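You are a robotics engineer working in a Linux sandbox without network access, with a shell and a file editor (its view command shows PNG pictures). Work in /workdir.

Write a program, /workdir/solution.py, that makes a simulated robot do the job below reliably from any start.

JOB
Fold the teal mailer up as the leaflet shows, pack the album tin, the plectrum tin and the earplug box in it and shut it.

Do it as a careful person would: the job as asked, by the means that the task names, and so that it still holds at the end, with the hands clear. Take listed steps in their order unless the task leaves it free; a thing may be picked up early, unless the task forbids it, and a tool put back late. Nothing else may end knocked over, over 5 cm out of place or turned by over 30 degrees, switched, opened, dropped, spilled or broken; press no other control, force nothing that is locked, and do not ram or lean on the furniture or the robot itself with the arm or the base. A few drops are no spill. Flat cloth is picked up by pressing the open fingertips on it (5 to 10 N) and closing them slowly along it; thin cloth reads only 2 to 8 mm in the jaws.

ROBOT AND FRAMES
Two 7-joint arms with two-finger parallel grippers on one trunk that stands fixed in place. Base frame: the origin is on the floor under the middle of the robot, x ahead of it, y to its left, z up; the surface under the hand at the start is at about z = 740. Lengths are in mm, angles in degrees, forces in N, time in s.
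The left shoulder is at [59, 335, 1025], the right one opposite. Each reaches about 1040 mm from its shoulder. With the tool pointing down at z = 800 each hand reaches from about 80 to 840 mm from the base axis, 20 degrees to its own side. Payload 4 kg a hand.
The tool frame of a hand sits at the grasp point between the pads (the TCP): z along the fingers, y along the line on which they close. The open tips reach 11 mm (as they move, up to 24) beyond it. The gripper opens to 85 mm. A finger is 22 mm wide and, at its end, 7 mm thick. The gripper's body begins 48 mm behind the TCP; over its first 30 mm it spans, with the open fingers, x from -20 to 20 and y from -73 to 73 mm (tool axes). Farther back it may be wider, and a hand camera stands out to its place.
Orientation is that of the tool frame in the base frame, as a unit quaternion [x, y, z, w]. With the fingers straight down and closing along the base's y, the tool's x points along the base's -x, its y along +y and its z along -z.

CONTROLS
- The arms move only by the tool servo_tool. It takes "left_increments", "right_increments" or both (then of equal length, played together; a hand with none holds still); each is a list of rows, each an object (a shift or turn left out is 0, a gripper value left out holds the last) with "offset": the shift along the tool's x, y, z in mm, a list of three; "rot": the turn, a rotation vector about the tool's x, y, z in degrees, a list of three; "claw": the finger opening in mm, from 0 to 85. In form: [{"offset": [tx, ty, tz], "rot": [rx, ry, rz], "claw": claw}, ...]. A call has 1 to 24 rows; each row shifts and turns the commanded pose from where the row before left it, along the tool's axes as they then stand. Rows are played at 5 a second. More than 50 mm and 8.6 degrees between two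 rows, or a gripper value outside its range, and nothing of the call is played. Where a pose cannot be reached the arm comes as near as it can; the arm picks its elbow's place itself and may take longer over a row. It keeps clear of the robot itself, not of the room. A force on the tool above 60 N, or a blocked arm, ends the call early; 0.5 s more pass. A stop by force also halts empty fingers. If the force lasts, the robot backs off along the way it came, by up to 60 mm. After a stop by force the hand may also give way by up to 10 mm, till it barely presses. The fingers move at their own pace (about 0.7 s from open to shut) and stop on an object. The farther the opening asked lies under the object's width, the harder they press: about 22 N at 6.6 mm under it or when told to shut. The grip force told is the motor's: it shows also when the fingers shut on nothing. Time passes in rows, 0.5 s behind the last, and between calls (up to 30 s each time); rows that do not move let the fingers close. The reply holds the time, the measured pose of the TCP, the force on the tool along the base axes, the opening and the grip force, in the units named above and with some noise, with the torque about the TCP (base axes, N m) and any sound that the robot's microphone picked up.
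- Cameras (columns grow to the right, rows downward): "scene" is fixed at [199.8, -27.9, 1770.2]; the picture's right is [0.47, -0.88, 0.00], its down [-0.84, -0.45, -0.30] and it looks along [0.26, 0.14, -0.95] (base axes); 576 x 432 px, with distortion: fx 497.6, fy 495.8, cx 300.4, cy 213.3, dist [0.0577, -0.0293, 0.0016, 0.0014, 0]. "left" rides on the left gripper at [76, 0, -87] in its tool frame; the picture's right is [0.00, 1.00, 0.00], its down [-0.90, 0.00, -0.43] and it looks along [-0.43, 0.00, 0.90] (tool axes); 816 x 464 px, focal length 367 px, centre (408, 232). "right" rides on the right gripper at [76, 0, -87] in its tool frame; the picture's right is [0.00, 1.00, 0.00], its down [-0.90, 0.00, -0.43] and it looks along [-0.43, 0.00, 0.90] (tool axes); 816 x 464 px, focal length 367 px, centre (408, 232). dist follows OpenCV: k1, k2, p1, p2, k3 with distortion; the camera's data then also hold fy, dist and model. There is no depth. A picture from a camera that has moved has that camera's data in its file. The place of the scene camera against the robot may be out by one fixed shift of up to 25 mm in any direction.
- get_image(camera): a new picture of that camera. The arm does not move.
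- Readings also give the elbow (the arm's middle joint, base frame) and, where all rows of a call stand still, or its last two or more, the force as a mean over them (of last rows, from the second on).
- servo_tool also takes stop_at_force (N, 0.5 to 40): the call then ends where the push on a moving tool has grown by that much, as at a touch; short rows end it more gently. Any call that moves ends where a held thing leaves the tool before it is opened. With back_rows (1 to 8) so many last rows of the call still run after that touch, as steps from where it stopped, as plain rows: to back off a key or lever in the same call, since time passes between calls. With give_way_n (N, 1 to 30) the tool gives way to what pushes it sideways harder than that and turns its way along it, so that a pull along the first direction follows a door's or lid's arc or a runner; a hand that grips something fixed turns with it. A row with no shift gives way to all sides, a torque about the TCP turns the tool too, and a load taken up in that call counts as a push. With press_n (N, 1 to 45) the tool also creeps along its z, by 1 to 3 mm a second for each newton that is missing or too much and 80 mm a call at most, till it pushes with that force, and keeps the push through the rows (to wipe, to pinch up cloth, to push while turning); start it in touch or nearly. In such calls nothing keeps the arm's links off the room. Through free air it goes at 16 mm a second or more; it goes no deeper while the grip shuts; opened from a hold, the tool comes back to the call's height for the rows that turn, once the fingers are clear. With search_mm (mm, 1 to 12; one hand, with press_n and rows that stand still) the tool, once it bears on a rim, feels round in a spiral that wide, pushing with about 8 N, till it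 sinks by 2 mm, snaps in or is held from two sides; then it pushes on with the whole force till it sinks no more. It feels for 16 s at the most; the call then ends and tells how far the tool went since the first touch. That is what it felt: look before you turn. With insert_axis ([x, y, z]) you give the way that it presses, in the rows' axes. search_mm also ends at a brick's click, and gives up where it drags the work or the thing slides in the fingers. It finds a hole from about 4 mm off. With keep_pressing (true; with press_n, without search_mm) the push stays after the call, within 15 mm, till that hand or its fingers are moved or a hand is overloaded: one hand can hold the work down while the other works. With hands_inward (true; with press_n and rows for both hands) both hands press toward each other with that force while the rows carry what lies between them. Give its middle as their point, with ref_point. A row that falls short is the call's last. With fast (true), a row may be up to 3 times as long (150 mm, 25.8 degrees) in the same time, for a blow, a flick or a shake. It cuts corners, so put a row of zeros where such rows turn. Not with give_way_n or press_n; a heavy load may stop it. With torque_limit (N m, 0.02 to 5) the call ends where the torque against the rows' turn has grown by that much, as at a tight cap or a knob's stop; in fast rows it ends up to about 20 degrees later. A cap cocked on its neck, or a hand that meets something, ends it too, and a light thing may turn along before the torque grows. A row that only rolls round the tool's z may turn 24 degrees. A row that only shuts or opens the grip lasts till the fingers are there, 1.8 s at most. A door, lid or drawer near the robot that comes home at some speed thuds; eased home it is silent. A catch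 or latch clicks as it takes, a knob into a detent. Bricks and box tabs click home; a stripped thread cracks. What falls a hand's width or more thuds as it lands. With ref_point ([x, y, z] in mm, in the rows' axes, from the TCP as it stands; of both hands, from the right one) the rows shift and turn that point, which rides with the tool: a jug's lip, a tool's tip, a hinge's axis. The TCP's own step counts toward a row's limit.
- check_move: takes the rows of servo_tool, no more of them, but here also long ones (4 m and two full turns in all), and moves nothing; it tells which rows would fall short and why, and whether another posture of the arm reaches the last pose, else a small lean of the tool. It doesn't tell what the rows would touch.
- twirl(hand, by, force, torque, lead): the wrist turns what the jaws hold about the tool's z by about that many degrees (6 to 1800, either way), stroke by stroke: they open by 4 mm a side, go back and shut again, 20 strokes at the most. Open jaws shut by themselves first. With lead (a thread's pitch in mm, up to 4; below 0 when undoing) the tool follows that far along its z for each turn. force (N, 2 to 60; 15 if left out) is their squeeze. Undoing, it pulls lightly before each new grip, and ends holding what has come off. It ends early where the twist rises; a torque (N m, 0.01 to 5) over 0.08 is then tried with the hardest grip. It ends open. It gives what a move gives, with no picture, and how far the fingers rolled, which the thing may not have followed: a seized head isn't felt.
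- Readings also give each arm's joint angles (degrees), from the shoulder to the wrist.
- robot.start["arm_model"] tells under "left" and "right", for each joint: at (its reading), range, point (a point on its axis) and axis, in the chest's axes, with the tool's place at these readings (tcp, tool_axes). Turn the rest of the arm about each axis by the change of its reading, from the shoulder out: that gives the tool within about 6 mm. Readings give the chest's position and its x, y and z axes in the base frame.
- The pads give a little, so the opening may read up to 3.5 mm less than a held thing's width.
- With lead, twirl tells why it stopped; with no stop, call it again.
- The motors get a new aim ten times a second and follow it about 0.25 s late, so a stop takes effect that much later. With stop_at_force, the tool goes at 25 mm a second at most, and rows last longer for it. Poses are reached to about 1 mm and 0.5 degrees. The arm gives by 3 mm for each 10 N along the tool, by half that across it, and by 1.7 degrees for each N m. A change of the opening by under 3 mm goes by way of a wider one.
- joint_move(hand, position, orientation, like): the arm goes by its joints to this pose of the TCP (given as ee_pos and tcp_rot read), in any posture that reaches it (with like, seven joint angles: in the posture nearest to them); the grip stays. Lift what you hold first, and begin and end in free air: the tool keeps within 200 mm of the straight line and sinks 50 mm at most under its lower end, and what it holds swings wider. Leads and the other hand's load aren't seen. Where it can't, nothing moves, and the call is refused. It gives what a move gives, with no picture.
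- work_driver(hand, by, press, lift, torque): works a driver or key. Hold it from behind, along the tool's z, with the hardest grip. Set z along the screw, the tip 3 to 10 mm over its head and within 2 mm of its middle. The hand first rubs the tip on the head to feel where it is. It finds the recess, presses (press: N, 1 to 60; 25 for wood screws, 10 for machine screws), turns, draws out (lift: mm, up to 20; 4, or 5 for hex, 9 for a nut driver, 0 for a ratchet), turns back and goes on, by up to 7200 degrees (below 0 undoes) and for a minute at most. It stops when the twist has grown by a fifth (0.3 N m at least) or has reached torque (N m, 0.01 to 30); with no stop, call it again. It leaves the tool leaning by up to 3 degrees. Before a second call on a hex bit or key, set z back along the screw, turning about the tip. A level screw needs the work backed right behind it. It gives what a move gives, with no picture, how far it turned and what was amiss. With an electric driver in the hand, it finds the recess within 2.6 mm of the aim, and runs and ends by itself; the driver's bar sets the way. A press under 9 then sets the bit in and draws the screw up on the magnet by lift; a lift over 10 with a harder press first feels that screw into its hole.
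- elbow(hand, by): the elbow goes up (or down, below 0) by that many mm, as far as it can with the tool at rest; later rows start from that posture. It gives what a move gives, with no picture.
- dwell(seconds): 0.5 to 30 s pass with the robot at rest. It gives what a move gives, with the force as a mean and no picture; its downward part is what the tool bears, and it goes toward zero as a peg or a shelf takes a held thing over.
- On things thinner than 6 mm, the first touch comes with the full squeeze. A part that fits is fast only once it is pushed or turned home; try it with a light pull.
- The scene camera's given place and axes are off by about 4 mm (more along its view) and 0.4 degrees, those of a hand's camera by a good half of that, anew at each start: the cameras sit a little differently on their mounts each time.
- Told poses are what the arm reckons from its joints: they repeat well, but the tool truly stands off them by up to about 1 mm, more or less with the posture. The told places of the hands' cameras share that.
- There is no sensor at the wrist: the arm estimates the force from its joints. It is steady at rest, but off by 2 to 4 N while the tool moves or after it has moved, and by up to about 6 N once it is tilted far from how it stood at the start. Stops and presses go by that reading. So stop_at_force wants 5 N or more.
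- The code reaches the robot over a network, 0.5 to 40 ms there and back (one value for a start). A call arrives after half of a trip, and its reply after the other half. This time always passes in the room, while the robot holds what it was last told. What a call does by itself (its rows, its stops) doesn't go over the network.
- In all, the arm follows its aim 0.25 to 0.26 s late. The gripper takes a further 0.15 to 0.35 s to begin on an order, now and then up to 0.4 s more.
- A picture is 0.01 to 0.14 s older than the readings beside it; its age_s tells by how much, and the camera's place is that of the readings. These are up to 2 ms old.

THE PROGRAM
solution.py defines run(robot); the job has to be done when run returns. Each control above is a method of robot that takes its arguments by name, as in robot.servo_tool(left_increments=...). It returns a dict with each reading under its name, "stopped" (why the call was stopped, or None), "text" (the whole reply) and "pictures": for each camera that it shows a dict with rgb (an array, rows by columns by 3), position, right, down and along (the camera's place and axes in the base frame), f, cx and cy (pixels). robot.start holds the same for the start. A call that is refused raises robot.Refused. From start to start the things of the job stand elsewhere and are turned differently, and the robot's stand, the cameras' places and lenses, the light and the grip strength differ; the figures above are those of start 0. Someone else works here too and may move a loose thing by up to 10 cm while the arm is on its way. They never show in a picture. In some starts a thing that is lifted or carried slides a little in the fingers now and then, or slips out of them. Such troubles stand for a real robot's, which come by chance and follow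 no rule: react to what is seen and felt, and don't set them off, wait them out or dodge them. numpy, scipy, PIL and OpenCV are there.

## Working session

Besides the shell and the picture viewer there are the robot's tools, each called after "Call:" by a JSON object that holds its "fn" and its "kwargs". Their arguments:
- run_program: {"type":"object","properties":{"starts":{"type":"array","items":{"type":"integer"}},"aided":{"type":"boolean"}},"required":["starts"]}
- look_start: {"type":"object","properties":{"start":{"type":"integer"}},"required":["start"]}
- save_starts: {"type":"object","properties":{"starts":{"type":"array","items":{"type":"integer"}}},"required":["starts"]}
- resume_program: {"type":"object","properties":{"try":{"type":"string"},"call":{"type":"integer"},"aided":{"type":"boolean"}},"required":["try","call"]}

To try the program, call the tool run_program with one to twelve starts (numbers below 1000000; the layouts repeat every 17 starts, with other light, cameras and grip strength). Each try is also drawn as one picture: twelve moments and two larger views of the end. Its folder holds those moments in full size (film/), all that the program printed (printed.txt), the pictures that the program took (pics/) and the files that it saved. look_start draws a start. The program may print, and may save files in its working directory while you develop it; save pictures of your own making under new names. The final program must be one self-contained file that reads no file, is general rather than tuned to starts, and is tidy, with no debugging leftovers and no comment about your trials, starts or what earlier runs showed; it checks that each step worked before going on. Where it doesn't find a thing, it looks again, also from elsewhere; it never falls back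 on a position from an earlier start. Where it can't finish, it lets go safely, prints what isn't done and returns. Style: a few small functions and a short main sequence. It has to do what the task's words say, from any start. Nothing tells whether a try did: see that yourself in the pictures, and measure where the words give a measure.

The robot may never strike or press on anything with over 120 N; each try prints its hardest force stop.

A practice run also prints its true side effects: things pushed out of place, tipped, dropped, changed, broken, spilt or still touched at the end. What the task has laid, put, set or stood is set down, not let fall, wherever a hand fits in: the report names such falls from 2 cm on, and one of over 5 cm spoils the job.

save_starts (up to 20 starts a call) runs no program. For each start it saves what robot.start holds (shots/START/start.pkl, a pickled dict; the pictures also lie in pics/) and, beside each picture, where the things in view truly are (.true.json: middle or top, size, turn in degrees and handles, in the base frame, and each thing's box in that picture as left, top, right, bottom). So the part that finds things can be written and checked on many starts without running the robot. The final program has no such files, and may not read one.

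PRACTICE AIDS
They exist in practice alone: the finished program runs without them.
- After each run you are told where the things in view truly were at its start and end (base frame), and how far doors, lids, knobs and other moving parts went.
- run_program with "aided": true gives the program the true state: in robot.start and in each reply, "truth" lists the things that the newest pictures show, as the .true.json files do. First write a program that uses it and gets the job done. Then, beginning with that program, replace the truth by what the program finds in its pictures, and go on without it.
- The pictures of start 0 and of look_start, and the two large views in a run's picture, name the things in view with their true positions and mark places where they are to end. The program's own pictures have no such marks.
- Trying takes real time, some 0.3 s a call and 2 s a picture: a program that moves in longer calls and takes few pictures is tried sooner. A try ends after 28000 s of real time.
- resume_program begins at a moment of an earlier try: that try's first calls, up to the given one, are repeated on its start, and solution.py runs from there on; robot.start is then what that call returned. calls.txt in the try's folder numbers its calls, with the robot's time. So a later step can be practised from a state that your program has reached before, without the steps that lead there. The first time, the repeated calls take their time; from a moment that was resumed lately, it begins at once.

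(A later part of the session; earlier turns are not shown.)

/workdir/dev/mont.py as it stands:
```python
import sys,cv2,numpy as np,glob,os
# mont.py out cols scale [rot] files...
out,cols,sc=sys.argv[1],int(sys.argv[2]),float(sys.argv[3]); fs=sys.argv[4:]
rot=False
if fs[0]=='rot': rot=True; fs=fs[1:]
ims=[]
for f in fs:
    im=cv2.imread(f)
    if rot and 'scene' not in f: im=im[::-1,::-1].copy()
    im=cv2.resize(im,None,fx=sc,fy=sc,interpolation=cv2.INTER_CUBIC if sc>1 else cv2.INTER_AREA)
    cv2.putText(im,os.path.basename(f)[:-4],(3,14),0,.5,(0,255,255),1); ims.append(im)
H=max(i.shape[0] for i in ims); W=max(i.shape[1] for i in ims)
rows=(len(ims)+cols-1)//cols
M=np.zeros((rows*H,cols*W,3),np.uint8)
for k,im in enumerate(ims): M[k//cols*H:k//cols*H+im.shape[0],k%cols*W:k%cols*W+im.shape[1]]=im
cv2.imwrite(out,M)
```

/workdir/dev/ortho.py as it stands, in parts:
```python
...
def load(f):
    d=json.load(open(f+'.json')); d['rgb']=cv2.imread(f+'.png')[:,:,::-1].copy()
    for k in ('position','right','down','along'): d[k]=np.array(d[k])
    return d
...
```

```bash
cd /workdir; grep -E "^(10|11|32|33|58|59|88|89|90) " runs/029_start1/log.txt | cut -c1-150;  python3 - <<'E'
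import pickle, numpy as np
H=pickle.load(open('runs/029_start1/hist.pkl','rb'))
for h in H:
    if h['n'] in (57,58,59,87,88,89,90):
        t={t['name'][12:]:t for t in h['reply']['truth']}
        s='right ' if h['n']<80 else 'left '
        print(h['n'],[(t.get(s+k) or {}).get('now') for k in ('outer wall','wall top','inner wall')], h['reply'][s[:-1]+'_joint angles'], h['reply'][s[:-1]+'_ee_pos'])
E
python3 dev/mont.py /tmp/a.png 2 1 $(ls runs/029_start1/pics/*left.png | tail -3|head -2)
```

```text
10 21s pry R [1.6 308.7 1.7] e [2.7 5.4 2.0] w 53.5 F [1.1 11.3 3.8]
11 22s pry R [-1.2 308.3 11.0] e [3.3 7.2 3.6] w 53.5 F [-0.5 13.1 2.7] BOX [392.0 -50.1 -88.0 0.0] flap=3 lid=4
32 76s pry R [-2.0 -138.7 0.5] e [-0.4 -5.9 0.9] w 53.2 F [1.1 -10.3 3.8]
33 77s pry R [-0.5 -138.2 6.7] e [1.8 -4.4 -0.7] w 53.5 F [-0.4 -6.5 2.5] BOX [475.9 -1.6 -90.8 0.0] front=8 back=76
58 143s pry R [247.8 -0.9 0.6] e [6.0 0.1 0.8] w 54.2 F [10.8 0.7 4.9]
59 144s pry R [246.6 1.4 7.3] e [6.8 0.9 -0.2] w 53.9 F [12.0 -1.5 2.2] Rinner=5 Rtop=4
88 212s pry L [-241.4 0.0 1.3] e [-0.0 1.4 1.0] w 56.7 F [-1.5 1.6 3.2]
89 214s pry L [-246.2 -0.4 8.8] e [-6.5 2.3 1.0] w 55.3 F [-10.6 2.6 4.3] BOX [482.1 -4.9 -89.9 0.0] Rfe=92
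90 217s lift_panel L [-99.7 -0.3 131.6] e [0.1 1.2 -0.8] w 53.9 F [0.8 1.5 -0.6]
57 [None, None, None] [-52.9, 47.7, -82.4, 100.0, 27.0, 63.2, 104.3] [468.9, -251.1, 970.0]
58 [-0.0, 0.0, -0.0] [-11.3, 46.2, -33.5, 109.7, 43.4, 36.9, 33.2] [481.0, -251.5, 760.6]
59 [-0.0, 4.5, 4.7] [-13.8, 53.9, -41.1, 95.7, 37.8, 57.2, 53.6] [487.9, -249.6, 767.0]
87 [None, None, None] [-53.5, 47.8, -84.0, 101.6, 28.0, 62.4, 101.1] [463.0, 246.8, 970.3]
88 [None, -0.6, 0.6] [-10.0, 46.3, -34.3, 109.8, 43.9, 36.9, 29.9] [478.0, 236.7, 760.8]
89 [None, 0.3, 0.6] [-13.2, 54.1, -42.0, 95.6, 38.0, 57.7, 51.2] [485.1, 240.6, 768.2]
90 [None, None, None] [1.6, 40.7, -45.9, 91.5, 32.1, 61.6, 33.1] [481.3, 94.7, 891.6]
```

View /tmp/a.png

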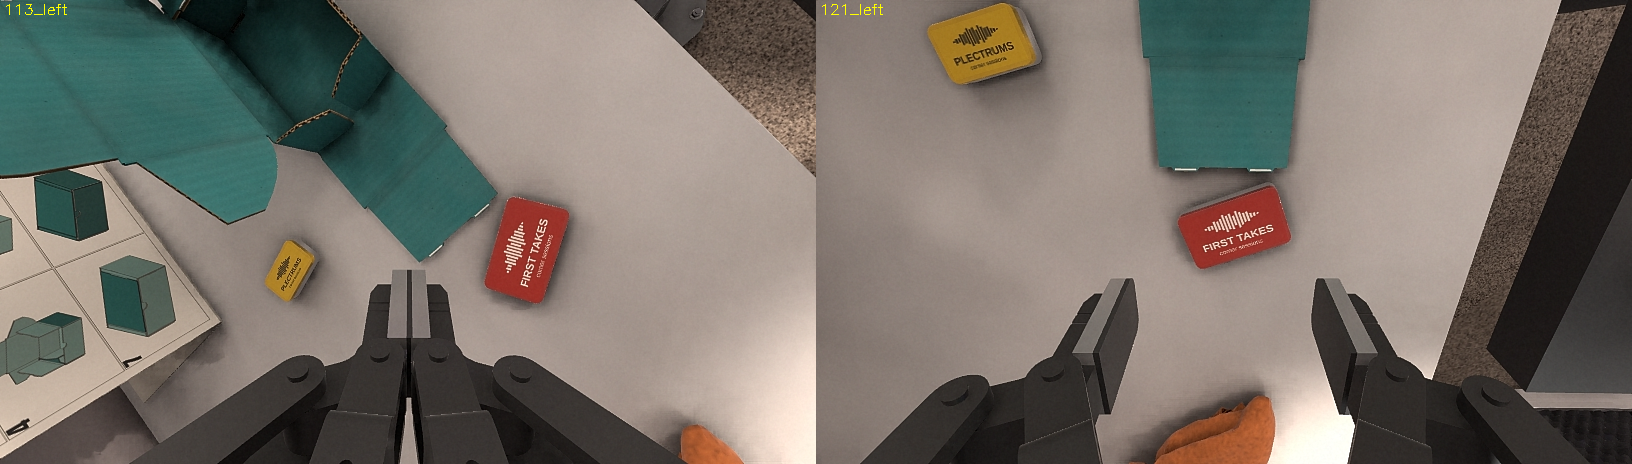

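```bash
cd /workdir
python3 - <<'E'
import json,glob,numpy as np,sys
sys.path.insert(0,'dev')
for s in range(17):
    T={}
    for f in glob.glob(f'shots/{s}/pics/*.true.json')+glob.glob(f'shots/{s}/*.true.json'):
        d=json.load(open(f)); d=d if isinstance(d,list) else d.get('things',d)
        for t in d: T[t['name']]=t
    print(s,' '.join('%s(%d,%d,%d)'%(n[:4],*T[n]['centre'][:2],T[n]['yaw']) if n in T else n[:4]+'?' for n in ('teal mailer','album tin','plectrum tin','earplug box')),[n for n in T if 'mailer' not in n and n not in('album tin','plectrum tin','earplug box') and 'goal' not in n])
print(T['album tin'])
E
cat dev/ortho.py dev/kin.py; python3 dev/mont.py /tmp/a.png 6 .55 $(for s in $(seq 0 16); do ls shots/$s/pics/*scene.png; done)
```

```text
0 teal(502,-71,-40) albu(371,342,-149) plec(530,225,132) earp(585,-318,-102) []
1 teal(429,-82,-85) albu(444,276,-146) plec(640,145,-165) earp(663,-289,156) []
2 teal(406,10,-111) albu(388,336,-154) plec(542,280,-9) earp(522,-356,-160) []
3 teal(430,30,-63) albu(358,331,-90) plec(478,287,80) earp(456,-297,-91) ['leaflet']
4 teal(527,-48,-81) albu(505,252,-147) plec(605,206,96) earp(572,-366,-163) []
5 teal(606,44,84) albu(472,372,-73) plec(631,377,129) earp(405,-175,-42) []
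6 teal(388,-44,-117) albu(336,299,-7) plec(597,161,-158) earp(419,-300,-172) []
7 teal(434,-39,46) albu(405,269,-169) plec(475,370,67) earp(523,-268,-65) ['leaflet']
8 teal(582,-85,-123) albu(542,204,69) plec(664,210,39) earp(547,-363,49) []
9 teal(462,-98,-19) albu(393,206,103) plec(335,76,-109) earp(350,-295,144) []
10 teal(538,18,97) albu(347,206,-178) plec(685,255,-32) earp(366,-230,177) []
11 teal(379,177,-118) albu(390,452,-56) plec(652,349,98) earp(446,-239,86) []
12 teal(502,85,-129) albu(459,318,70) plec(696,325,-9) earp(663,-265,101) []
13 teal(473,48,-88) albu(436,395,75) plec(600,241,-81) earp(405,-233,-56) []
14 teal(419,101,-69) albu(312,439,-102) plec(548,483,-34) earp(374,-169,-40) []
15 teal(357,23,-118) albu(610,171,-84) plec(311,308,51) earp(395,-360,48) []
16 teal(573,-48,-132) albu(450,226,-22) plec(824,260,-117) earp(601,-357,41) []
{'name': 'album tin', 'centre': [450.0, 226.0, 748.0], 'size': [82.0, 50.0, 16.0], 'yaw': -22.0, 'tilt': 0, 'foot_top_z': [740.0, 756.0], 'box': [365, 40, 443, 144]}
import cv2,numpy as np,json,sys
def load(f):
    d=json.load(open(f+'.json')); d['rgb']=cv2.imread(f+'.png')[:,:,::-1].copy()
    for k in ('position','right','down','along'): d[k]=np.array(d[k])
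    return d
def proj(c,P):
    d=P-c['position']; z=d@c['along']; x=d@c['right']/z; y=d@c['down']/z
    if 'dist' in c:
        k1,k2,p1,p2,k3=c['dist']; r=x*x+y*y; g=1+k1*r+k2*r*r+k3*r**3
        x,y=x*g+2*p1*x*y+p2*(r+2*x*x), y*g+p1*(r+2*y*y)+2*p2*x*y
    return np.stack([c['f']*x+c['cx'],c.get('fy',c['f'])*y+c['cy']],-1)
def ortho(c,o,yaw,xr,yr,s,z=743):
    X,Y=np.meshgrid(np.arange(xr[0],xr[1],1/s),np.arange(yr[1],yr[0],-1/s))
    a=np.radians(yaw); P=np.stack([o[0]+X*np.cos(a)-Y*np.sin(a),o[1]+X*np.sin(a)+Y*np.cos(a),X*0+z],-1)
    uv=proj(c,P).astype(np.float32)-.5
    return cv2.remap(c['rgb'],uv[...,0],uv[...,1],cv2.INTER_CUBIC)
def grid(im,xr,yr,s,st=20):
    im=im[:,:,::-1].copy(); ov=im.copy()
    for x in range(-(-xr[0]//st)*st,xr[1],st):
        u=int((x-xr[0])*s); cv2.line(ov,(u,0),(u,im.shape[0]),(0,0,255),1); 
    for y in range(-(-yr[0]//st)*st,yr[1],st):
        v=int((yr[1]-y)*s); cv2.line(ov,(0,v),(im.shape[1],v),(0,0,255),1)
    im=cv2.addWeighted(im,.8,ov,.2,0)
    for x in range(-(-xr[0]//st)*st,xr[1],st): cv2.putText(im,str(x),(int((x-xr[0])*s)+2,12),0,.4,(0,0,255))
    for y in range(-(-yr[0]//st)*st,yr[1],st): cv2.putText(im,str(y),(2,int((yr[1]-y)*s)-2),0,.4,(0,0,255))
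    return im
import numpy as np, pickle
from scipy.spatial.transform import Rotation as Rot
A=np.array
AM=pickle.load(open('/workdir/shots/13/start.pkl','rb'))['arm_model']
CH=A([0,0,1024.8])
def rod(a,t):
    K=A([[0,-a[2],a[1]],[a[2],0,-a[0]],[-a[1],a[0],0]]); return np.eye(3)+np.sin(t)*K+(1-np.cos(t))*K@K
class Arm:
    def __init__(s,h):
        m=AM[h]; s.at=A(m['at']); s.rng=A(m['range']); s.pt=A(m['point'])+CH; s.ax=A(m['axis']); s.ax/=np.linalg.norm(s.ax,axis=1)[:,None]
        s.tcp=A(m['tcp'])+CH; s.M=Rot.from_matrix(A(m['tool_axes']).T).as_matrix()
    def fk(s,q):
        R=np.eye(3); t=np.zeros(3); P=[];W=[]
        for i in range(7):
            p=R@s.pt[i]+t; w=R@s.ax[i]; P.append(p); W.append(w)
            Q=rod(w,np.radians(q[i]-s.at[i])); R=Q@R; t=Q@(t-p)+p
        return R@s.tcp+t,R@s.M,A(P),A(W)
    def ik(s,p,M,q,it=40,null=0.0):
        q=A(q,float)
        for _ in range(it):
            p0,M0,P,W=s.fk(q); e=np.r_[(p-p0)/300,Rot.from_matrix(M@M0.T).as_rotvec()]
            if np.linalg.norm(e)<1e-4 and not null: break
            J=np.vstack([np.cross(W,p0-P).T/300,W.T]); e=e*min(1,.3/max(1e-9,np.linalg.norm(e)))
            for k in range(3):
                Ji=J.T@np.linalg.inv(J@J.T+1e-3*np.eye(6)); d=np.degrees(Ji@e)
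                if null:
                    u=(q-s.rng.mean(1))/(s.rng[:,1]-s.rng[:,0])*2; d=d-(np.eye(7)-Ji@J)@(u**5)*null*(_<it-6)
                bad=((q+d<s.rng[:,0])&(q<=s.rng[:,0]+1e-6))|((q+d>s.rng[:,1])&(q>=s.rng[:,1]-1e-6))
                if not bad.any(): break
                J[:,bad]=0
            q=np.clip(q+d,s.rng[:,0],s.rng[:,1])
        p0,M0,P,W=s.fk(q)
        return q,np.linalg.norm(p-p0),np.degrees(np.linalg.norm(Rot.from_matrix(M@M0.T).as_rotvec()))
ARM={h:Arm(h) for h in ('left','right')}
```

View /tmp/a.png

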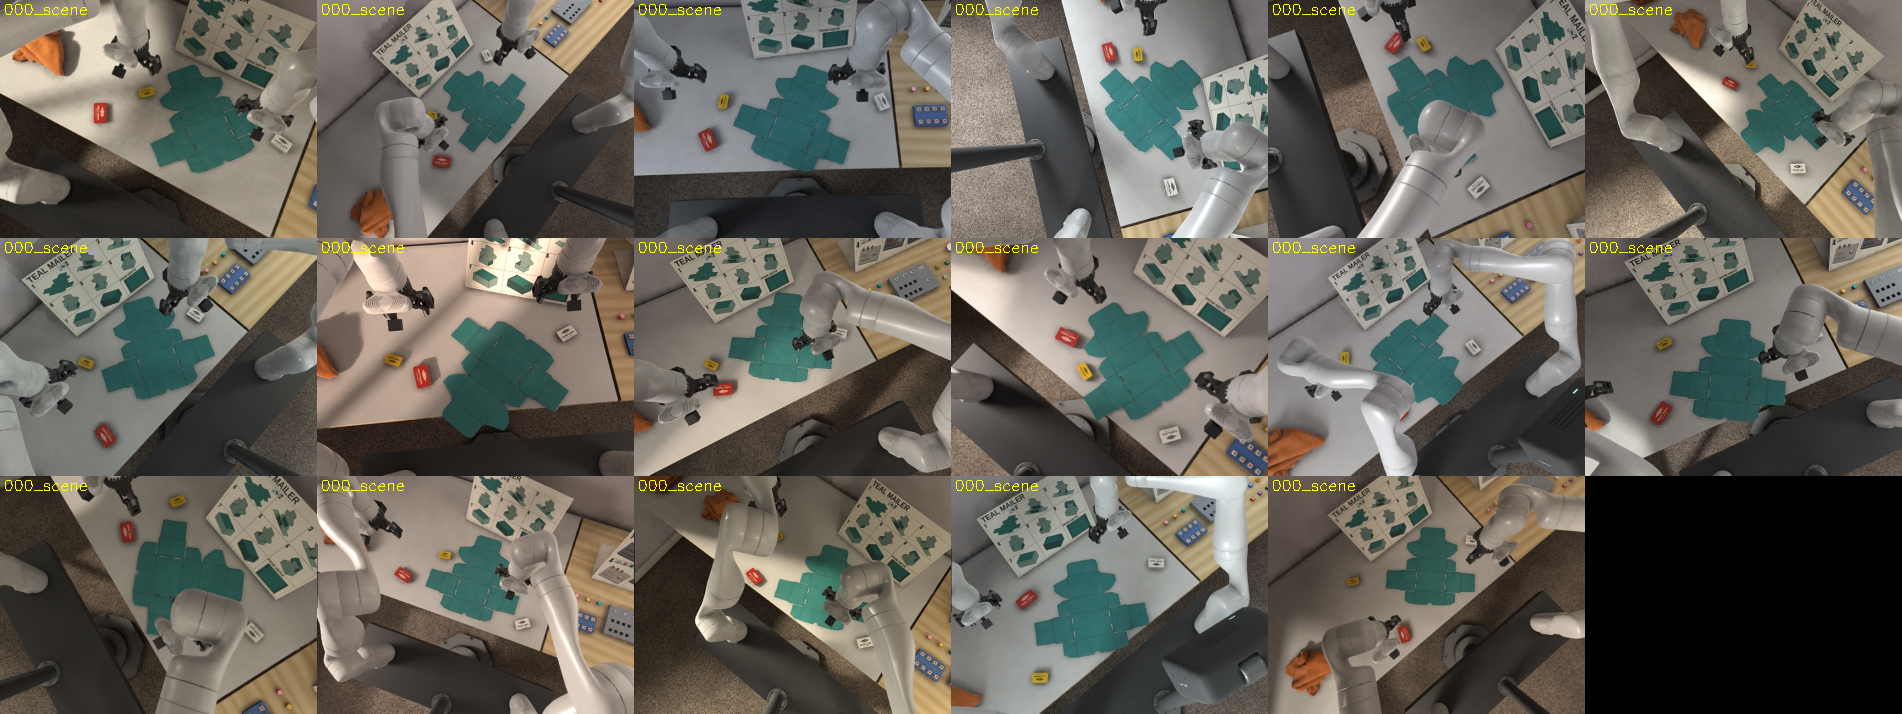

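```bash
cd /workdir && ls && cat src/a_core.py
```

```text
dev
pics
runs
shots
solution.py
src
start0
"""Fold the teal mailer, pack the three things in it and shut it.

Most poses are given in the mailer's frame: the origin lies on the table under the middle of its
floor, X runs to the right side wall, Y to the back wall and lid, Z up. Moves are written for the
right hand and mirrored for the left one. Lengths are in mm, angles in degrees.
"""
import re

import cv2
import numpy as np
from scipy.spatial.transform import Rotation

X, Y, Z = np.eye(3)
TABLE = 740.0
CARD = 2.6


class Failed(Exception):
    """A step did not work and could not be put right."""


# ---------------------------------------------------------------- geometry

def shift(*v):
    T = np.eye(4)
    T[:3, 3] = np.hstack(v)
    return T


def turn(axis, deg, about=(0, 0, 0)):
    T = np.eye(4)
    T[:3, :3] = cv2.Rodrigues(np.radians(deg) * np.asarray(axis, float))[0]
    T[:3, 3] = about - T[:3, :3] @ about
    return T


def apply(T, points):
    return np.asarray(points, float) @ T[:3, :3].T + T[:3, 3]


def heading(T):
    return np.degrees(np.arctan2(T[1, 0], T[0, 0]))


def wrap(deg, period=360):
    return (deg + period / 2) % period - period / 2


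def on_table(x, y, yaw):
    return shift(x, y, TABLE) @ turn(Z, yaw)


# ---------------------------------------------------------------- the blank

def make_panels():
    """name: (parent, point on the crease, crease axis, outline), all as the blank lies flat."""
    def whole(half):
        return half + [(-x, y) for x, y in half[::-1]]

    ear = [(80, 57), (124, 57), (129, 62), (129, 106.5), (104.5, 120), (80, 122)]
    panels = {
        "floor": (None, (0, 0), X, whole([(83.3, -54), (83.3, 54)])),
        "front": ("floor", (0, -54), -X, whole([(4, -114), (9, -118), (11, -124), (80, -124), (80, -54)])),
        "back": ("floor", (0, 54), X, whole([(80, 54), (80, 125)])),
        "lid": ("back", (0, 125), X, whole([(72.1, 125), (72.1, 229.5)])),
        "flap": ("lid", (0, 229.5), X, whole([(67, 229.5), (67, 274), (64.5, 284), (57.5, 291), (48, 293.5)])),
    }
    sides = {
        "front ear": ("front", 80, [(x, -y) for x, y in ear[::-1]]),
        "back ear": ("back", 80, ear),
        "wing": ("lid", 72.1, [(72.1, 127.3), (84, 129.5), (100, 138), (117, 152), (133, 171), (133, 200.5), (72.1, 222)]),
        "wall": ("floor", 83.3, [(83.3, -54.5), (154.3, -54.5), (154.3, 54.5), (83.3, 54.5)]),
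        "top": ("wall", 154.3, [(154.3, -51), (161.2, -51), (161.2, 51), (154.3, 51)]),
        "inner": ("top", 161.2, [(161.2, -51), (229, -47.7), (229, 47.7), (161.2, 51)]),
    }
    for side, sign in (("right", 1), ("left", -1)):
        for name, (parent, crease, outline) in sides.items():
            parent = f"{side} {parent}" if parent in sides else parent
            outline = [(sign * x, y) for x, y in outline[::sign]]
            panels[f"{side} {name}"] = (parent, (sign * crease, 0), -sign * Y, outline)
    return panels


PANELS = make_panels()


def panel_poses(frame, folds):
    poses = {None: frame}
    for name, (parent, point, axis, _) in PANELS.items():
        poses[name] = poses[parent] @ turn(axis, folds.get(name, 0), (*point, CARD / 2))
    return poses


# ---------------------------------------------------------------- hands

def tip_reach(claw):
    """How far the fingertips stand beyond the TCP at this opening."""
    return np.sqrt(57.5 ** 2 - (claw / 2 - 5.5) ** 2) - 33.3


def attitude(camera, out=0, back=0):
    """Fingers down with the camera toward a heading, then the wrist leant outward and backward."""
    return turn(X, -back) @ turn(Y, out) @ turn(Z, camera) @ turn(X, 180)


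def tips(point, att, claw=0, x=0, y=0):
    """The waypoint that brings the spot (x, y) of the fingertips' plane to a point."""
    return shift(point) @ att @ shift(-x, -y, -tip_reach(claw)), claw


class Hand:
    """One arm, with the pose that it was last told."""

    def __init__(self, rig, name):
        self.rig, self.name = rig, name
        self.sign = 1 if name == "right" else -1
        self.aim, self.claw = self.pose(), 85

    def read(self, what):
        return np.array(self.rig.reply[f"{self.name}_{what}"])

    def pose(self):
        T = shift(self.read("ee_pos"))
        T[:3, :3] = Rotation.from_quat(self.read("tcp_rot")).as_matrix()
        return T

    def mirrored(self, T):
        return np.diag([self.sign, 1, 1, 1]) @ T @ np.diag([1, self.sign, 1, 1])

    def place(self, frame, way):
        """Right-hand waypoints in a frame, as this hand's waypoints in the base frame."""
        return [(frame @ self.mirrored(T), claw) for T, claw in way]

    def local(self, frame):
        return self.mirrored(np.linalg.inv(frame) @ self.pose())

    def steps(self, way, step):
        """Waypoints cut into steps that fit one row each."""
        poses, (start, opening) = [], (self.aim, self.claw)
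        for goal, claw in way:
            travel = goal[:3, 3] - start[:3, 3]
            swing = Rotation.from_matrix(start[:3, :3].T @ goal[:3, :3]).as_rotvec(degrees=True)
            count = int(max(np.linalg.norm(travel) / step, np.linalg.norm(swing) / 8.5)) + 1
            for part in np.arange(1, count + 1) / count:
                poses.append((shift(travel * part) @ start @ turn(swing, part), opening + (claw - opening) * part))
            start, opening = goal, claw
        return poses

    def row(self, goal, claw):
        change = np.linalg.inv(self.aim) @ goal
        self.aim, self.claw = goal, claw
        swing = Rotation.from_matrix(change[:3, :3]).as_rotvec(degrees=True)
        return {"offset": change[:3, 3].tolist(), "rot": swing.tolist(), "claw": float(np.clip(claw, 0, 85))}

    def go(self, frame, way, step=45):
        self.rig.play({self: self.place(frame, way)}, step)

    def nudge(self, by, claw=None, step=45):
        self.rig.play({self: [(shift(by) @ self.aim, self.claw if claw is None else claw)]}, step)


class Rig:
    """The robot and its latest readings."""

    def __init__(self, robot):
        self.robot, self.reply = robot, robot.start
        self.left, self.right = self.hands = Hand(self, "left"), Hand(self, "right")
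        self.left.other, self.right.other = self.right, self.left

    def call(self, control, **arguments):
        self.reply = {**self.reply, **getattr(self.robot, control)(**arguments)}
        return self.reply

    def wait(self, seconds):
        self.call("dwell", seconds=seconds)

    def resync(self):
        for hand in self.hands:
            hand.aim = hand.pose()

    def play(self, ways, step=45):
        """Move one hand or both through waypoints in the base frame."""
        steps = {hand: hand.steps(way, step) for hand, way in ways.items()}
        count = max(map(len, steps.values()))
        for first in range(0, count, 24):
            rows = {f"{hand.name}_increments": [hand.row(*poses[min(i, len(poses) - 1)])
                                                for i in range(first, min(first + 24, count))]
                    for hand, poses in steps.items()}
            reply = self.call("servo_tool", **rows)
            if "left the tool" in (reply["stopped"] or ""):  # also told where the fingers only let go of card
                done = first + int(re.search(r"\d+", reply["stopped"])[0]) - 1
                rest = {hand: steps.get(hand, [])[done:] or [(hand.aim, hand.claw)] for hand in self.hands}
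                self.resync()
                return self.play(rest, step)
            if reply["stopped"] or "out of reach" in reply["text"]:
                self.resync()
                raise Failed(reply["stopped"] or "a pose was out of reach")
```

```bash
cd /workdir && cat src/d_fold.py && cat dev/m1.py && cat dev/aid.py && cat dev/build.py
```

```text
# ---------------------------------------------------------------- folding

def lift_off(hand, height=70):
    claw = 85 if hand.claw else 0
    hand.rig.play({hand: [(hand.aim, claw), (shift(0, 0, height) @ hand.aim, claw)]})


def park(hand, frame):
    """The way up and out to the hand's own side."""
    now = hand.local(frame)
    return hand.place(frame, [(shift(0, 0, max(0, 130 - now[2, 3])) @ now, hand.claw),
                              (shift(250, -20, 230) @ attitude(225, 25), hand.claw)])


def pin_floor(hand, frame, y=0):
    att = attitude(270, 40, -6)
    hand.go(frame, [tips((30, y, z), att) for z in (110, 20, 8, 2, -7)])


def pin_side(hand, frame, x=185, height=CARD):
    att = attitude(180, 58)
    hand.go(frame, [tips((x, 0, height + z), att, 60, x=-11) for z in (70, 13, 2, -6, -15)])


def slide(rig, frames, corners):
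    """Take the blank through frames with the left and right fingertips in two of its inner corners."""
    def way(hand, frame, z):
        x, y = corners[hand.sign > 0]
        camera = 90 * round(wrap(180 - hand.sign * 45 - heading(frames[len(frames) // 2])) / 90)
        return frame @ tips((144 * x, 69.5 * y, z), attitude(camera))[0], 0

    rig.play({hand: [way(hand, frames[0], z) for z in (100, 14, 3, -0.5)] for hand in rig.hands})
    rig.play({hand: [way(hand, frame, -0.5) for frame in frames[1:]] for hand in rig.hands}, step=14)
    rig.play({hand: [way(hand, frames[-1], z) for z in (8, 100)] for hand in rig.hands})


def at_edge(radius, angle, camera, up=0, roll=0, yaw=0, finger=0, claw=54):
    """Two fingers side by side behind a panel. Its crease is the X axis and it lies toward -Y."""
    point = apply(turn(X, -angle), (finger * (claw / 2 + 3), -radius, 0))
    spot = (finger * (claw / 2 + 3), 11, up - tip_reach(claw))
    return shift(point) @ turn(Z, yaw) @ turn(Y, roll) @ shift(np.negative(spot)) @ attitude(camera), claw


def pry(hand, crease, length, camera):
    """Raise a flat panel's edge: one finger rubs it up until the other can get below it."""
    def first(gap, height, roll, yaw):
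        T, claw = at_edge(length + gap, 0, camera, 0, roll, yaw, -1)
        return shift(0, 0, height) @ T, claw

    hand.go(crease, [first(10, z, -1, -7) for z in (60, 14, 3, -1, -1)]
            + [first(gap, -0.7, -1, -7) for gap in (2, -3, -6)])
    hand.go(crease, [first(-6, 5, 3.5, -7), first(-7, 11, 9, -5), first(-5, 13, 10.5, 2), first(-1, 13, 10.5, 7)])


def swing(length, angles, camera):
    """Carry a pried panel round by its edge."""
    return [at_edge(length - np.interp(a, (15, 40), (6, 3)), a, camera, np.interp(a, (10, 40), (10, 14)),
                    *np.interp(a, (25, 70), (1, 0)) * np.array((10.5, 7)), 1) for a in angles]


def lift_panel(hand, crease, length, camera, angle):
    pry(hand, crease, length, camera)
    hand.go(crease, swing(length, np.linspace(np.degrees(14 / length), angle, 10), camera))


def on_wing(back, lid, claw, out=0, tilt=0):
    """The fingers either side of the lid's right wing."""
    T, _ = tips((84, 178, CARD / 2), turn(Z, 20) @ attitude(90, 90))
    wing = panel_poses(np.eye(4), {"back": back, "lid": lid, "right wing": tilt})["right wing"]
    return wing @ T @ shift(0, 0, -out), claw


def raise_back(rig, box, goal):
    hand, holder = rig.right, rig.left
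    crease = box.frame @ turn(Z, 180) @ shift(0, -54, 0)
    hand.go(crease, [(shift(0, 0, 100) @ at_edge(250, 0, 270)[0], 54)])
    pin_floor(holder, box.frame, -20)
    lift_panel(hand, crease, 239.5, 270, 90)
    hand.go(crease, swing(245, (75, 60, 45), 270) + swing(285, (48,), 270))
    hand.go(box.frame, [(shift(230, 150, 200) @ attitude(130, 45), 70)])
    box.look(hand)
    back, lid = box.folds["back"], box.folds["lid"]
    hand.go(box.frame, [on_wing(back, lid, 70, out, 14) for out in (80, 0)] + [on_wing(back, lid, 0, 0, 14)] * 3)
    hand.go(box.frame, [on_wing(b, np.interp(b, (back, 80), (lid, 0)), 0) for b in (*np.linspace(back + 12, 95, 8), 85, 75, 65, 55, 45)])
    lift_off(holder)
    box.frame = goal
    hand.go(goal, [on_wing(45, 0, 0)], step=14)
    pin_side(holder, box.frame)
    box.look(holder)
    hand.go(box.frame, [on_wing(b, np.interp(b, (80, 150), (0, -58)), 0) for b in np.linspace(50, 150, 14)])
    rig.wait(6)
    hand.go(box.frame, [on_wing(b, np.interp(b, (88, 150), (-28, -58)), 0) for b in np.linspace(140, 88, 7)])
    hand.go(box.frame, [on_wing(88, -28, 50), on_wing(88, -28, 50, 90)])
    lift_off(holder)


def raise_front(rig, box):
    hand, holder = rig.right, rig.left
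    crease = box.frame @ shift(0, -54, 0)

    def push(*angles, claw=54):
        return [at_edge(56, a, 270, claw=claw) for a in angles]

    hand.go(crease, [(shift(0, 0, 100) @ at_edge(80, 0, 270)[0], 54)])
    pin_floor(holder, box.frame, 5)
    lift_panel(hand, crease, 70, 270, 70)
    hand.go(crease, swing(75, (50, 30), 270) + [at_edge(78, 10, 270)])
    lift_off(holder)
    pin_side(holder, box.frame)
    hand.go(crease, push(25, 40, 55, 70, 85, 100, 115, 128, 138, 146, 158))
    rig.wait(6)
    hand.go(crease, push(158, 120, 100, 80, 60, claw=70) + [at_edge(120, 55, 270, claw=70)])
    lift_off(holder)


def fold_ear(hand, frame, end):
    """Fold an ear in and set its wall upright again. end is -1 for the front ear, 1 for the back one."""
    def behind(angle, gap=0):
        c, s = np.cos(np.radians(angle)), np.sin(np.radians(angle))
        offset = gap + 1.3 + max(5.5 * abs(s) + 6.5 * abs(c), 10 * abs(c))
        att = turn(Z, end * np.interp(angle, (30, 90), (15, 0))) @ attitude(180, 60)
        return tips((80 + 38 * c + offset * s, end * (55 - 38 * s + offset * c), 15.5), att)

    def outside(x, y):
        return tips((x, end * y, 45), attitude(180, 76))

    start, _ = behind(0, 26)
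    hand.go(frame, [(shift(40, 0, 20) @ start, 0), (start, 0)] + [behind(a) for a in np.linspace(0, 152, 13)])
    hand.rig.wait(4)
    hand.go(frame, [behind(a) for a in (125, 100)] + [behind(90, 30), outside(122, 88)] + [outside(66, y) for y in (88, 72, 63, 57)])
    hand.rig.wait(1.5)
    hand.go(frame, [outside(66, 85), outside(165, 85)])


def astride(rolled):
    """One fingertip outside the upright outer wall, the other on the inner wall, rolled over by so much."""
    top = min(90, 0.8 * rolled)
    pose = panel_poses(np.eye(4), {"right wall": 90, "right top": top, "right inner": rolled - top})["right inner"]
    upper = apply(pose, (161.2 + np.interp(rolled, (60, 80), (20, 16)), -10, 0))
    lean = np.interp(rolled, (60, 130), (62, 40))
    claw = (85 - upper[0]) / np.cos(np.radians(lean))
    return tips(upper - np.interp(rolled, (90, 120), (0, 5)) * Z, attitude(270, lean), claw, y=claw / 2)


def raise_side(hand, frame):
    """Stand the outer wall up and break the two creases above it."""
    crease = frame @ turn(Z, 90 * hand.sign) @ shift(0, -83.3, 0)
    ridge = crease @ shift(0, 0, 76)
    lift_panel(hand, crease, 149.5, 90, 88)
    hand.go(ridge, [at_edge(58, a, 90) for a in np.linspace(105, 190, 8)])
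    hand.rig.wait(2)
    hand.go(ridge, [at_edge(r, a, 90, claw=62) for r, a in ((58, 190), (58, 160), (58, 130), (58, 100), (100, 70), (170, 35))])


def roll_side(hand, frame):
    """Roll the inner wall over. The hand rises while the tabs ride along the floor, then presses them home."""
    def over_wall(claw, z, lean=0):
        return tips((85 - max(claw, 9.5) / 2, -10, z), attitude(270, lean), claw)

    T, claw = astride(60)
    hand.go(frame, [(shift(130, 0, -10) @ T, claw)])
    hand.go(frame, [(shift(60, 0, -8) @ T, claw), (T, claw)], step=20)
    hand.go(frame, [astride(a) for a in (70, 85, 100, 115, 130)]
            + [over_wall(32, 33, 20), over_wall(32, 23), over_wall(25, 28), over_wall(17, 32), over_wall(6, 33), over_wall(6, 33)], step=8)
    hand.go(frame, [over_wall(6, 10)], step=6)
def main(robot):
    rig, box = dev_start(robot); R, L = rig.right, rig.left
    slide(rig, [box.frame, on_table(380, -50, -90)], ((-1,1),(1,-1)))
    rig.play({L: park(L, box.frame)})
    R.go(box.frame, [(shift(0,100,250)@attitude(c), 54) for c in (200, 90)])
    box.look(R, L)
    raise_back(rig, box, on_table(480, 0, -90))
    rig.play({h: park(h, box.frame) for h in rig.hands})
    box.look(R, L)
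    raise_front(rig, box)
    for hand in (R, L):
        rig.play({h: park(h, box.frame) for h in rig.hands})
        box.look(L, R)
        pin_floor(L, box.frame) if hand is R else pin_side(R, box.frame, 80, 74)
        for end in (-1, 1): fold_ear(hand, box.frame, end)
        rig.play({hand: park(hand, box.frame)})
        box.look(hand)
        raise_side(hand, box.frame)
        box.look(hand)
        roll_side(hand, box.frame)
        hand.nudge(0*Z, 30); lift_off(hand, 110); lift_off(hand.other, 110)
    rig.play({h: park(h, box.frame) for h in rig.hands})
    box.look(L, R, 'scene')

# ================= practice only: logging and true state
import pickle, sys
LOG = sys.stdout if 'MOCK' in globals() else open('log.txt', 'w')
def log(*a):
    print(*[' '.join('%.1f' % v for v in x).join('[]') if isinstance(x, np.ndarray) else '%.1f' % x if isinstance(x, float) else x for x in a], file=LOG, flush=True)
TRUE_NAMES = {'front wall': 'front', 'back wall': 'back', 'lid': 'lid', 'tuck flap': 'flap'}
for _s in ('left', 'right'):
    TRUE_NAMES.update({f'{_s} {a}': f'{_s} {b}' for a, b in {'front ear': 'front ear', 'back ear': 'back ear', 'lid wing': 'wing', 'outer wall': 'wall', 'wall top': 'top', 'inner wall': 'inner'}.items()})
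SHORT = {n: n if ' ' not in n else n[0].upper() + {'front ear': 'fe', 'back ear': 'be'}.get(n.split(' ', 1)[1], n.split()[1]) for n in PANELS}
def true_state(reply):
    if 'mock' in reply:
        T, folds, items = reply['mock']
        return on_table(*T[:2, 3], heading(T)), folds, items, np.degrees(np.arccos(min(1, T[2, 2])))
    things = {t['name']: t for t in reply.get('truth') or []}
    if 'teal mailer' not in things: return None, {TRUE_NAMES[n[12:]]: t['now'] for n, t in things.items() if n[12:] in TRUE_NAMES}, {}, 0
    parts = {TRUE_NAMES[n[12:]]: t for n, t in things.items() if n[12:] in TRUE_NAMES}
    folds = {n: t['now'] for n, t in parts.items()}
    m = things['teal mailer']; a = [0j]; b = [complex(*m['centre'][:2])]; poses = panel_poses(np.eye(4), folds)
    for n, t in parts.items():
        p = PANELS[n][0]
        while p in folds: p = PANELS[p][0]
        if p != 'floor': continue
        y = {'front ear': -90.2, 'back ear': 90.2, 'wing': 175.9}.get(n.split(' ', 1)[-1], PANELS[n][1][1])
        a.append(complex(*apply(poses[n], (PANELS[n][1][0], y, 1.3))[:2])); b.append(complex(*t['pivot'][:2]))
    a, b = np.array(a), np.array(b); q = np.sum((b - b.mean()) * np.conj(a - a.mean())) + 3300 * np.exp(1j * np.radians(m['yaw'])); q /= abs(q); o = b.mean() - q * a.mean()
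    items = {n: shift(t['centre']) @ turn(Z, t['yaw']) @ turn(X, t['tilt']) for n, t in things.items() if n in ('album tin', 'plectrum tin', 'earplug box')}
    return on_table(o.real, o.imag, np.degrees(np.angle(q))), folds, items, m['tilt']
_call = Rig.call
HIST = []; SEEN = {}
def logged(self, control, **kw):
    r = _call(self, control, **kw); F, folds, items, tilt = true_state(r)
    box = getattr(self, 'box', None)
    HIST.append({'n': CALL0 + len(HIST) + 1, 'control': control, 'reply': {k: v for k, v in r.items() if k != 'pictures'}, 'aim': {h.name: (h.aim.tolist(), float(h.claw)) for h in self.hands},
                 'pic': {c: {k: v for k, v in p.items()} for c, p in (r.get('pictures') or {}).items()} if control == 'get_image' else None,
                 'box': None if box is None else (box.frame.tolist(), {k: float(v) for k, v in box.folds.items()}), 'extra': dev_extra(self)})
    out = [HIST[-1]['n'], '%.0fs' % r['clock'], next(f.f_code.co_name for f in iter_frames() if f.f_code.co_name not in ('logged', 'play', 'go', 'nudge', 'wait', '<genexpr>', '<listcomp>', 'iter_frames'))]
    G = F if F is not None else box.frame if box is not None else np.eye(4)
    for h in self.hands:
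        if h.name + '_increments' in kw or kw.get('hand') == h.name:
            w = float(h.read('gripper_width'))
            out += [h.name[0].upper(), apply(np.linalg.inv(G) @ h.pose(), (0, 0, tip_reach(w))), 'e', G[:3, :3].T @ (h.pose() - h.aim)[:3, 3], 'w', w]
            if 'mock' not in r: out += ['F', G[:3, :3].T @ h.read('wrist_force')]
    if F is not None:
        now = np.array([*F[:2, 3], heading(F), tilt])
        if np.abs(now - SEEN.get('pose', 0)).max() > .8: out += ['BOX', now]; SEEN['pose'] = now
    for n, a in folds.items():
        if abs(a - SEEN.get(n, 0)) > 1.5: out.append('%s=%.0f' % (SHORT[n], a)); SEEN[n] = a
    out += [l[:170] for l in r['text'].split('\n') if l and not l.startswith(('left_', 'right_', 'chest', 'clock', 'taken')) and 'joints allow' not in l and 'mean' not in l]
    out += ['{%s %.0f}' % kv for kv in r.get('notes', {}).items() if kv[0][0] == '!' or ('pad' not in kv[0] and 'finger' not in kv[0] and kv[1] > .05)]
    if len(out) > 3: log(*out)
    return r
def dev_extra(rig): return {h.name: h.mount.tolist() for h in rig.hands if hasattr(h, 'mount')}
def iter_frames():
    f = sys._getframe()
    while f: yield f; f = f.f_back
Rig.call = logged
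CALL0 = 0
def dump():
    if 'MOCK' not in globals(): pickle.dump(HIST, open('hist.pkl', 'wb'))
RESUME = None
class TrueBox:
    def __init__(s, rig): s.rig = rig; s.frame = np.eye(4); s.folds = {}; s.update()
    def update(s):
        F, folds, s.items, _ = true_state(s.rig.reply); s.folds.update(folds)
        if F is not None: s.frame = F
    def look(s, *cams):
        for c in cams: s.rig.call('get_image', camera=getattr(c, 'name', c)); s.update()
        s.update()
def dev_start(robot, Box=TrueBox):
    rig = Rig(robot); rig.box = box = Box(rig)
    if RESUME:
        for h in rig.hands: h.aim, h.claw = np.array(RESUME['aim'][h.name][0]), RESUME['aim'][h.name][1]
        if RESUME['box']: box.frame, box.folds = np.array(RESUME['box'][0]), dict(RESUME['box'][1])
    return rig, box
def run(robot):
    import traceback
    try: main(robot)
    except Exception: log(traceback.format_exc()[-700:])
    dump()
"""build.py main.py [try call] : solution.py = src parts + aid + dev main"""
import sys,glob,pickle,os
os.chdir('/workdir')
def source(main):
    return ''.join(open(f).read() for f in sorted(glob.glob('src/*.py')))+open('dev/aid.py').read()+open(main).read()
if __name__=='__main__':
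    s=source(sys.argv[1])
    if len(sys.argv)>2:
        d=glob.glob('runs/%03d_*'%int(sys.argv[2]))[0]; n=int(sys.argv[3]); h=next(h for h in pickle.load(open(d+'/hist.pkl','rb')) if h['n']==n)
        s+='\nCALL0=%d\nRESUME=%r\n'%(n,{k:h[k] for k in ('aim','box','extra')}); print(os.path.basename(d),n)
    open('solution.py','w').write(s); compile(s,'s','exec')
```

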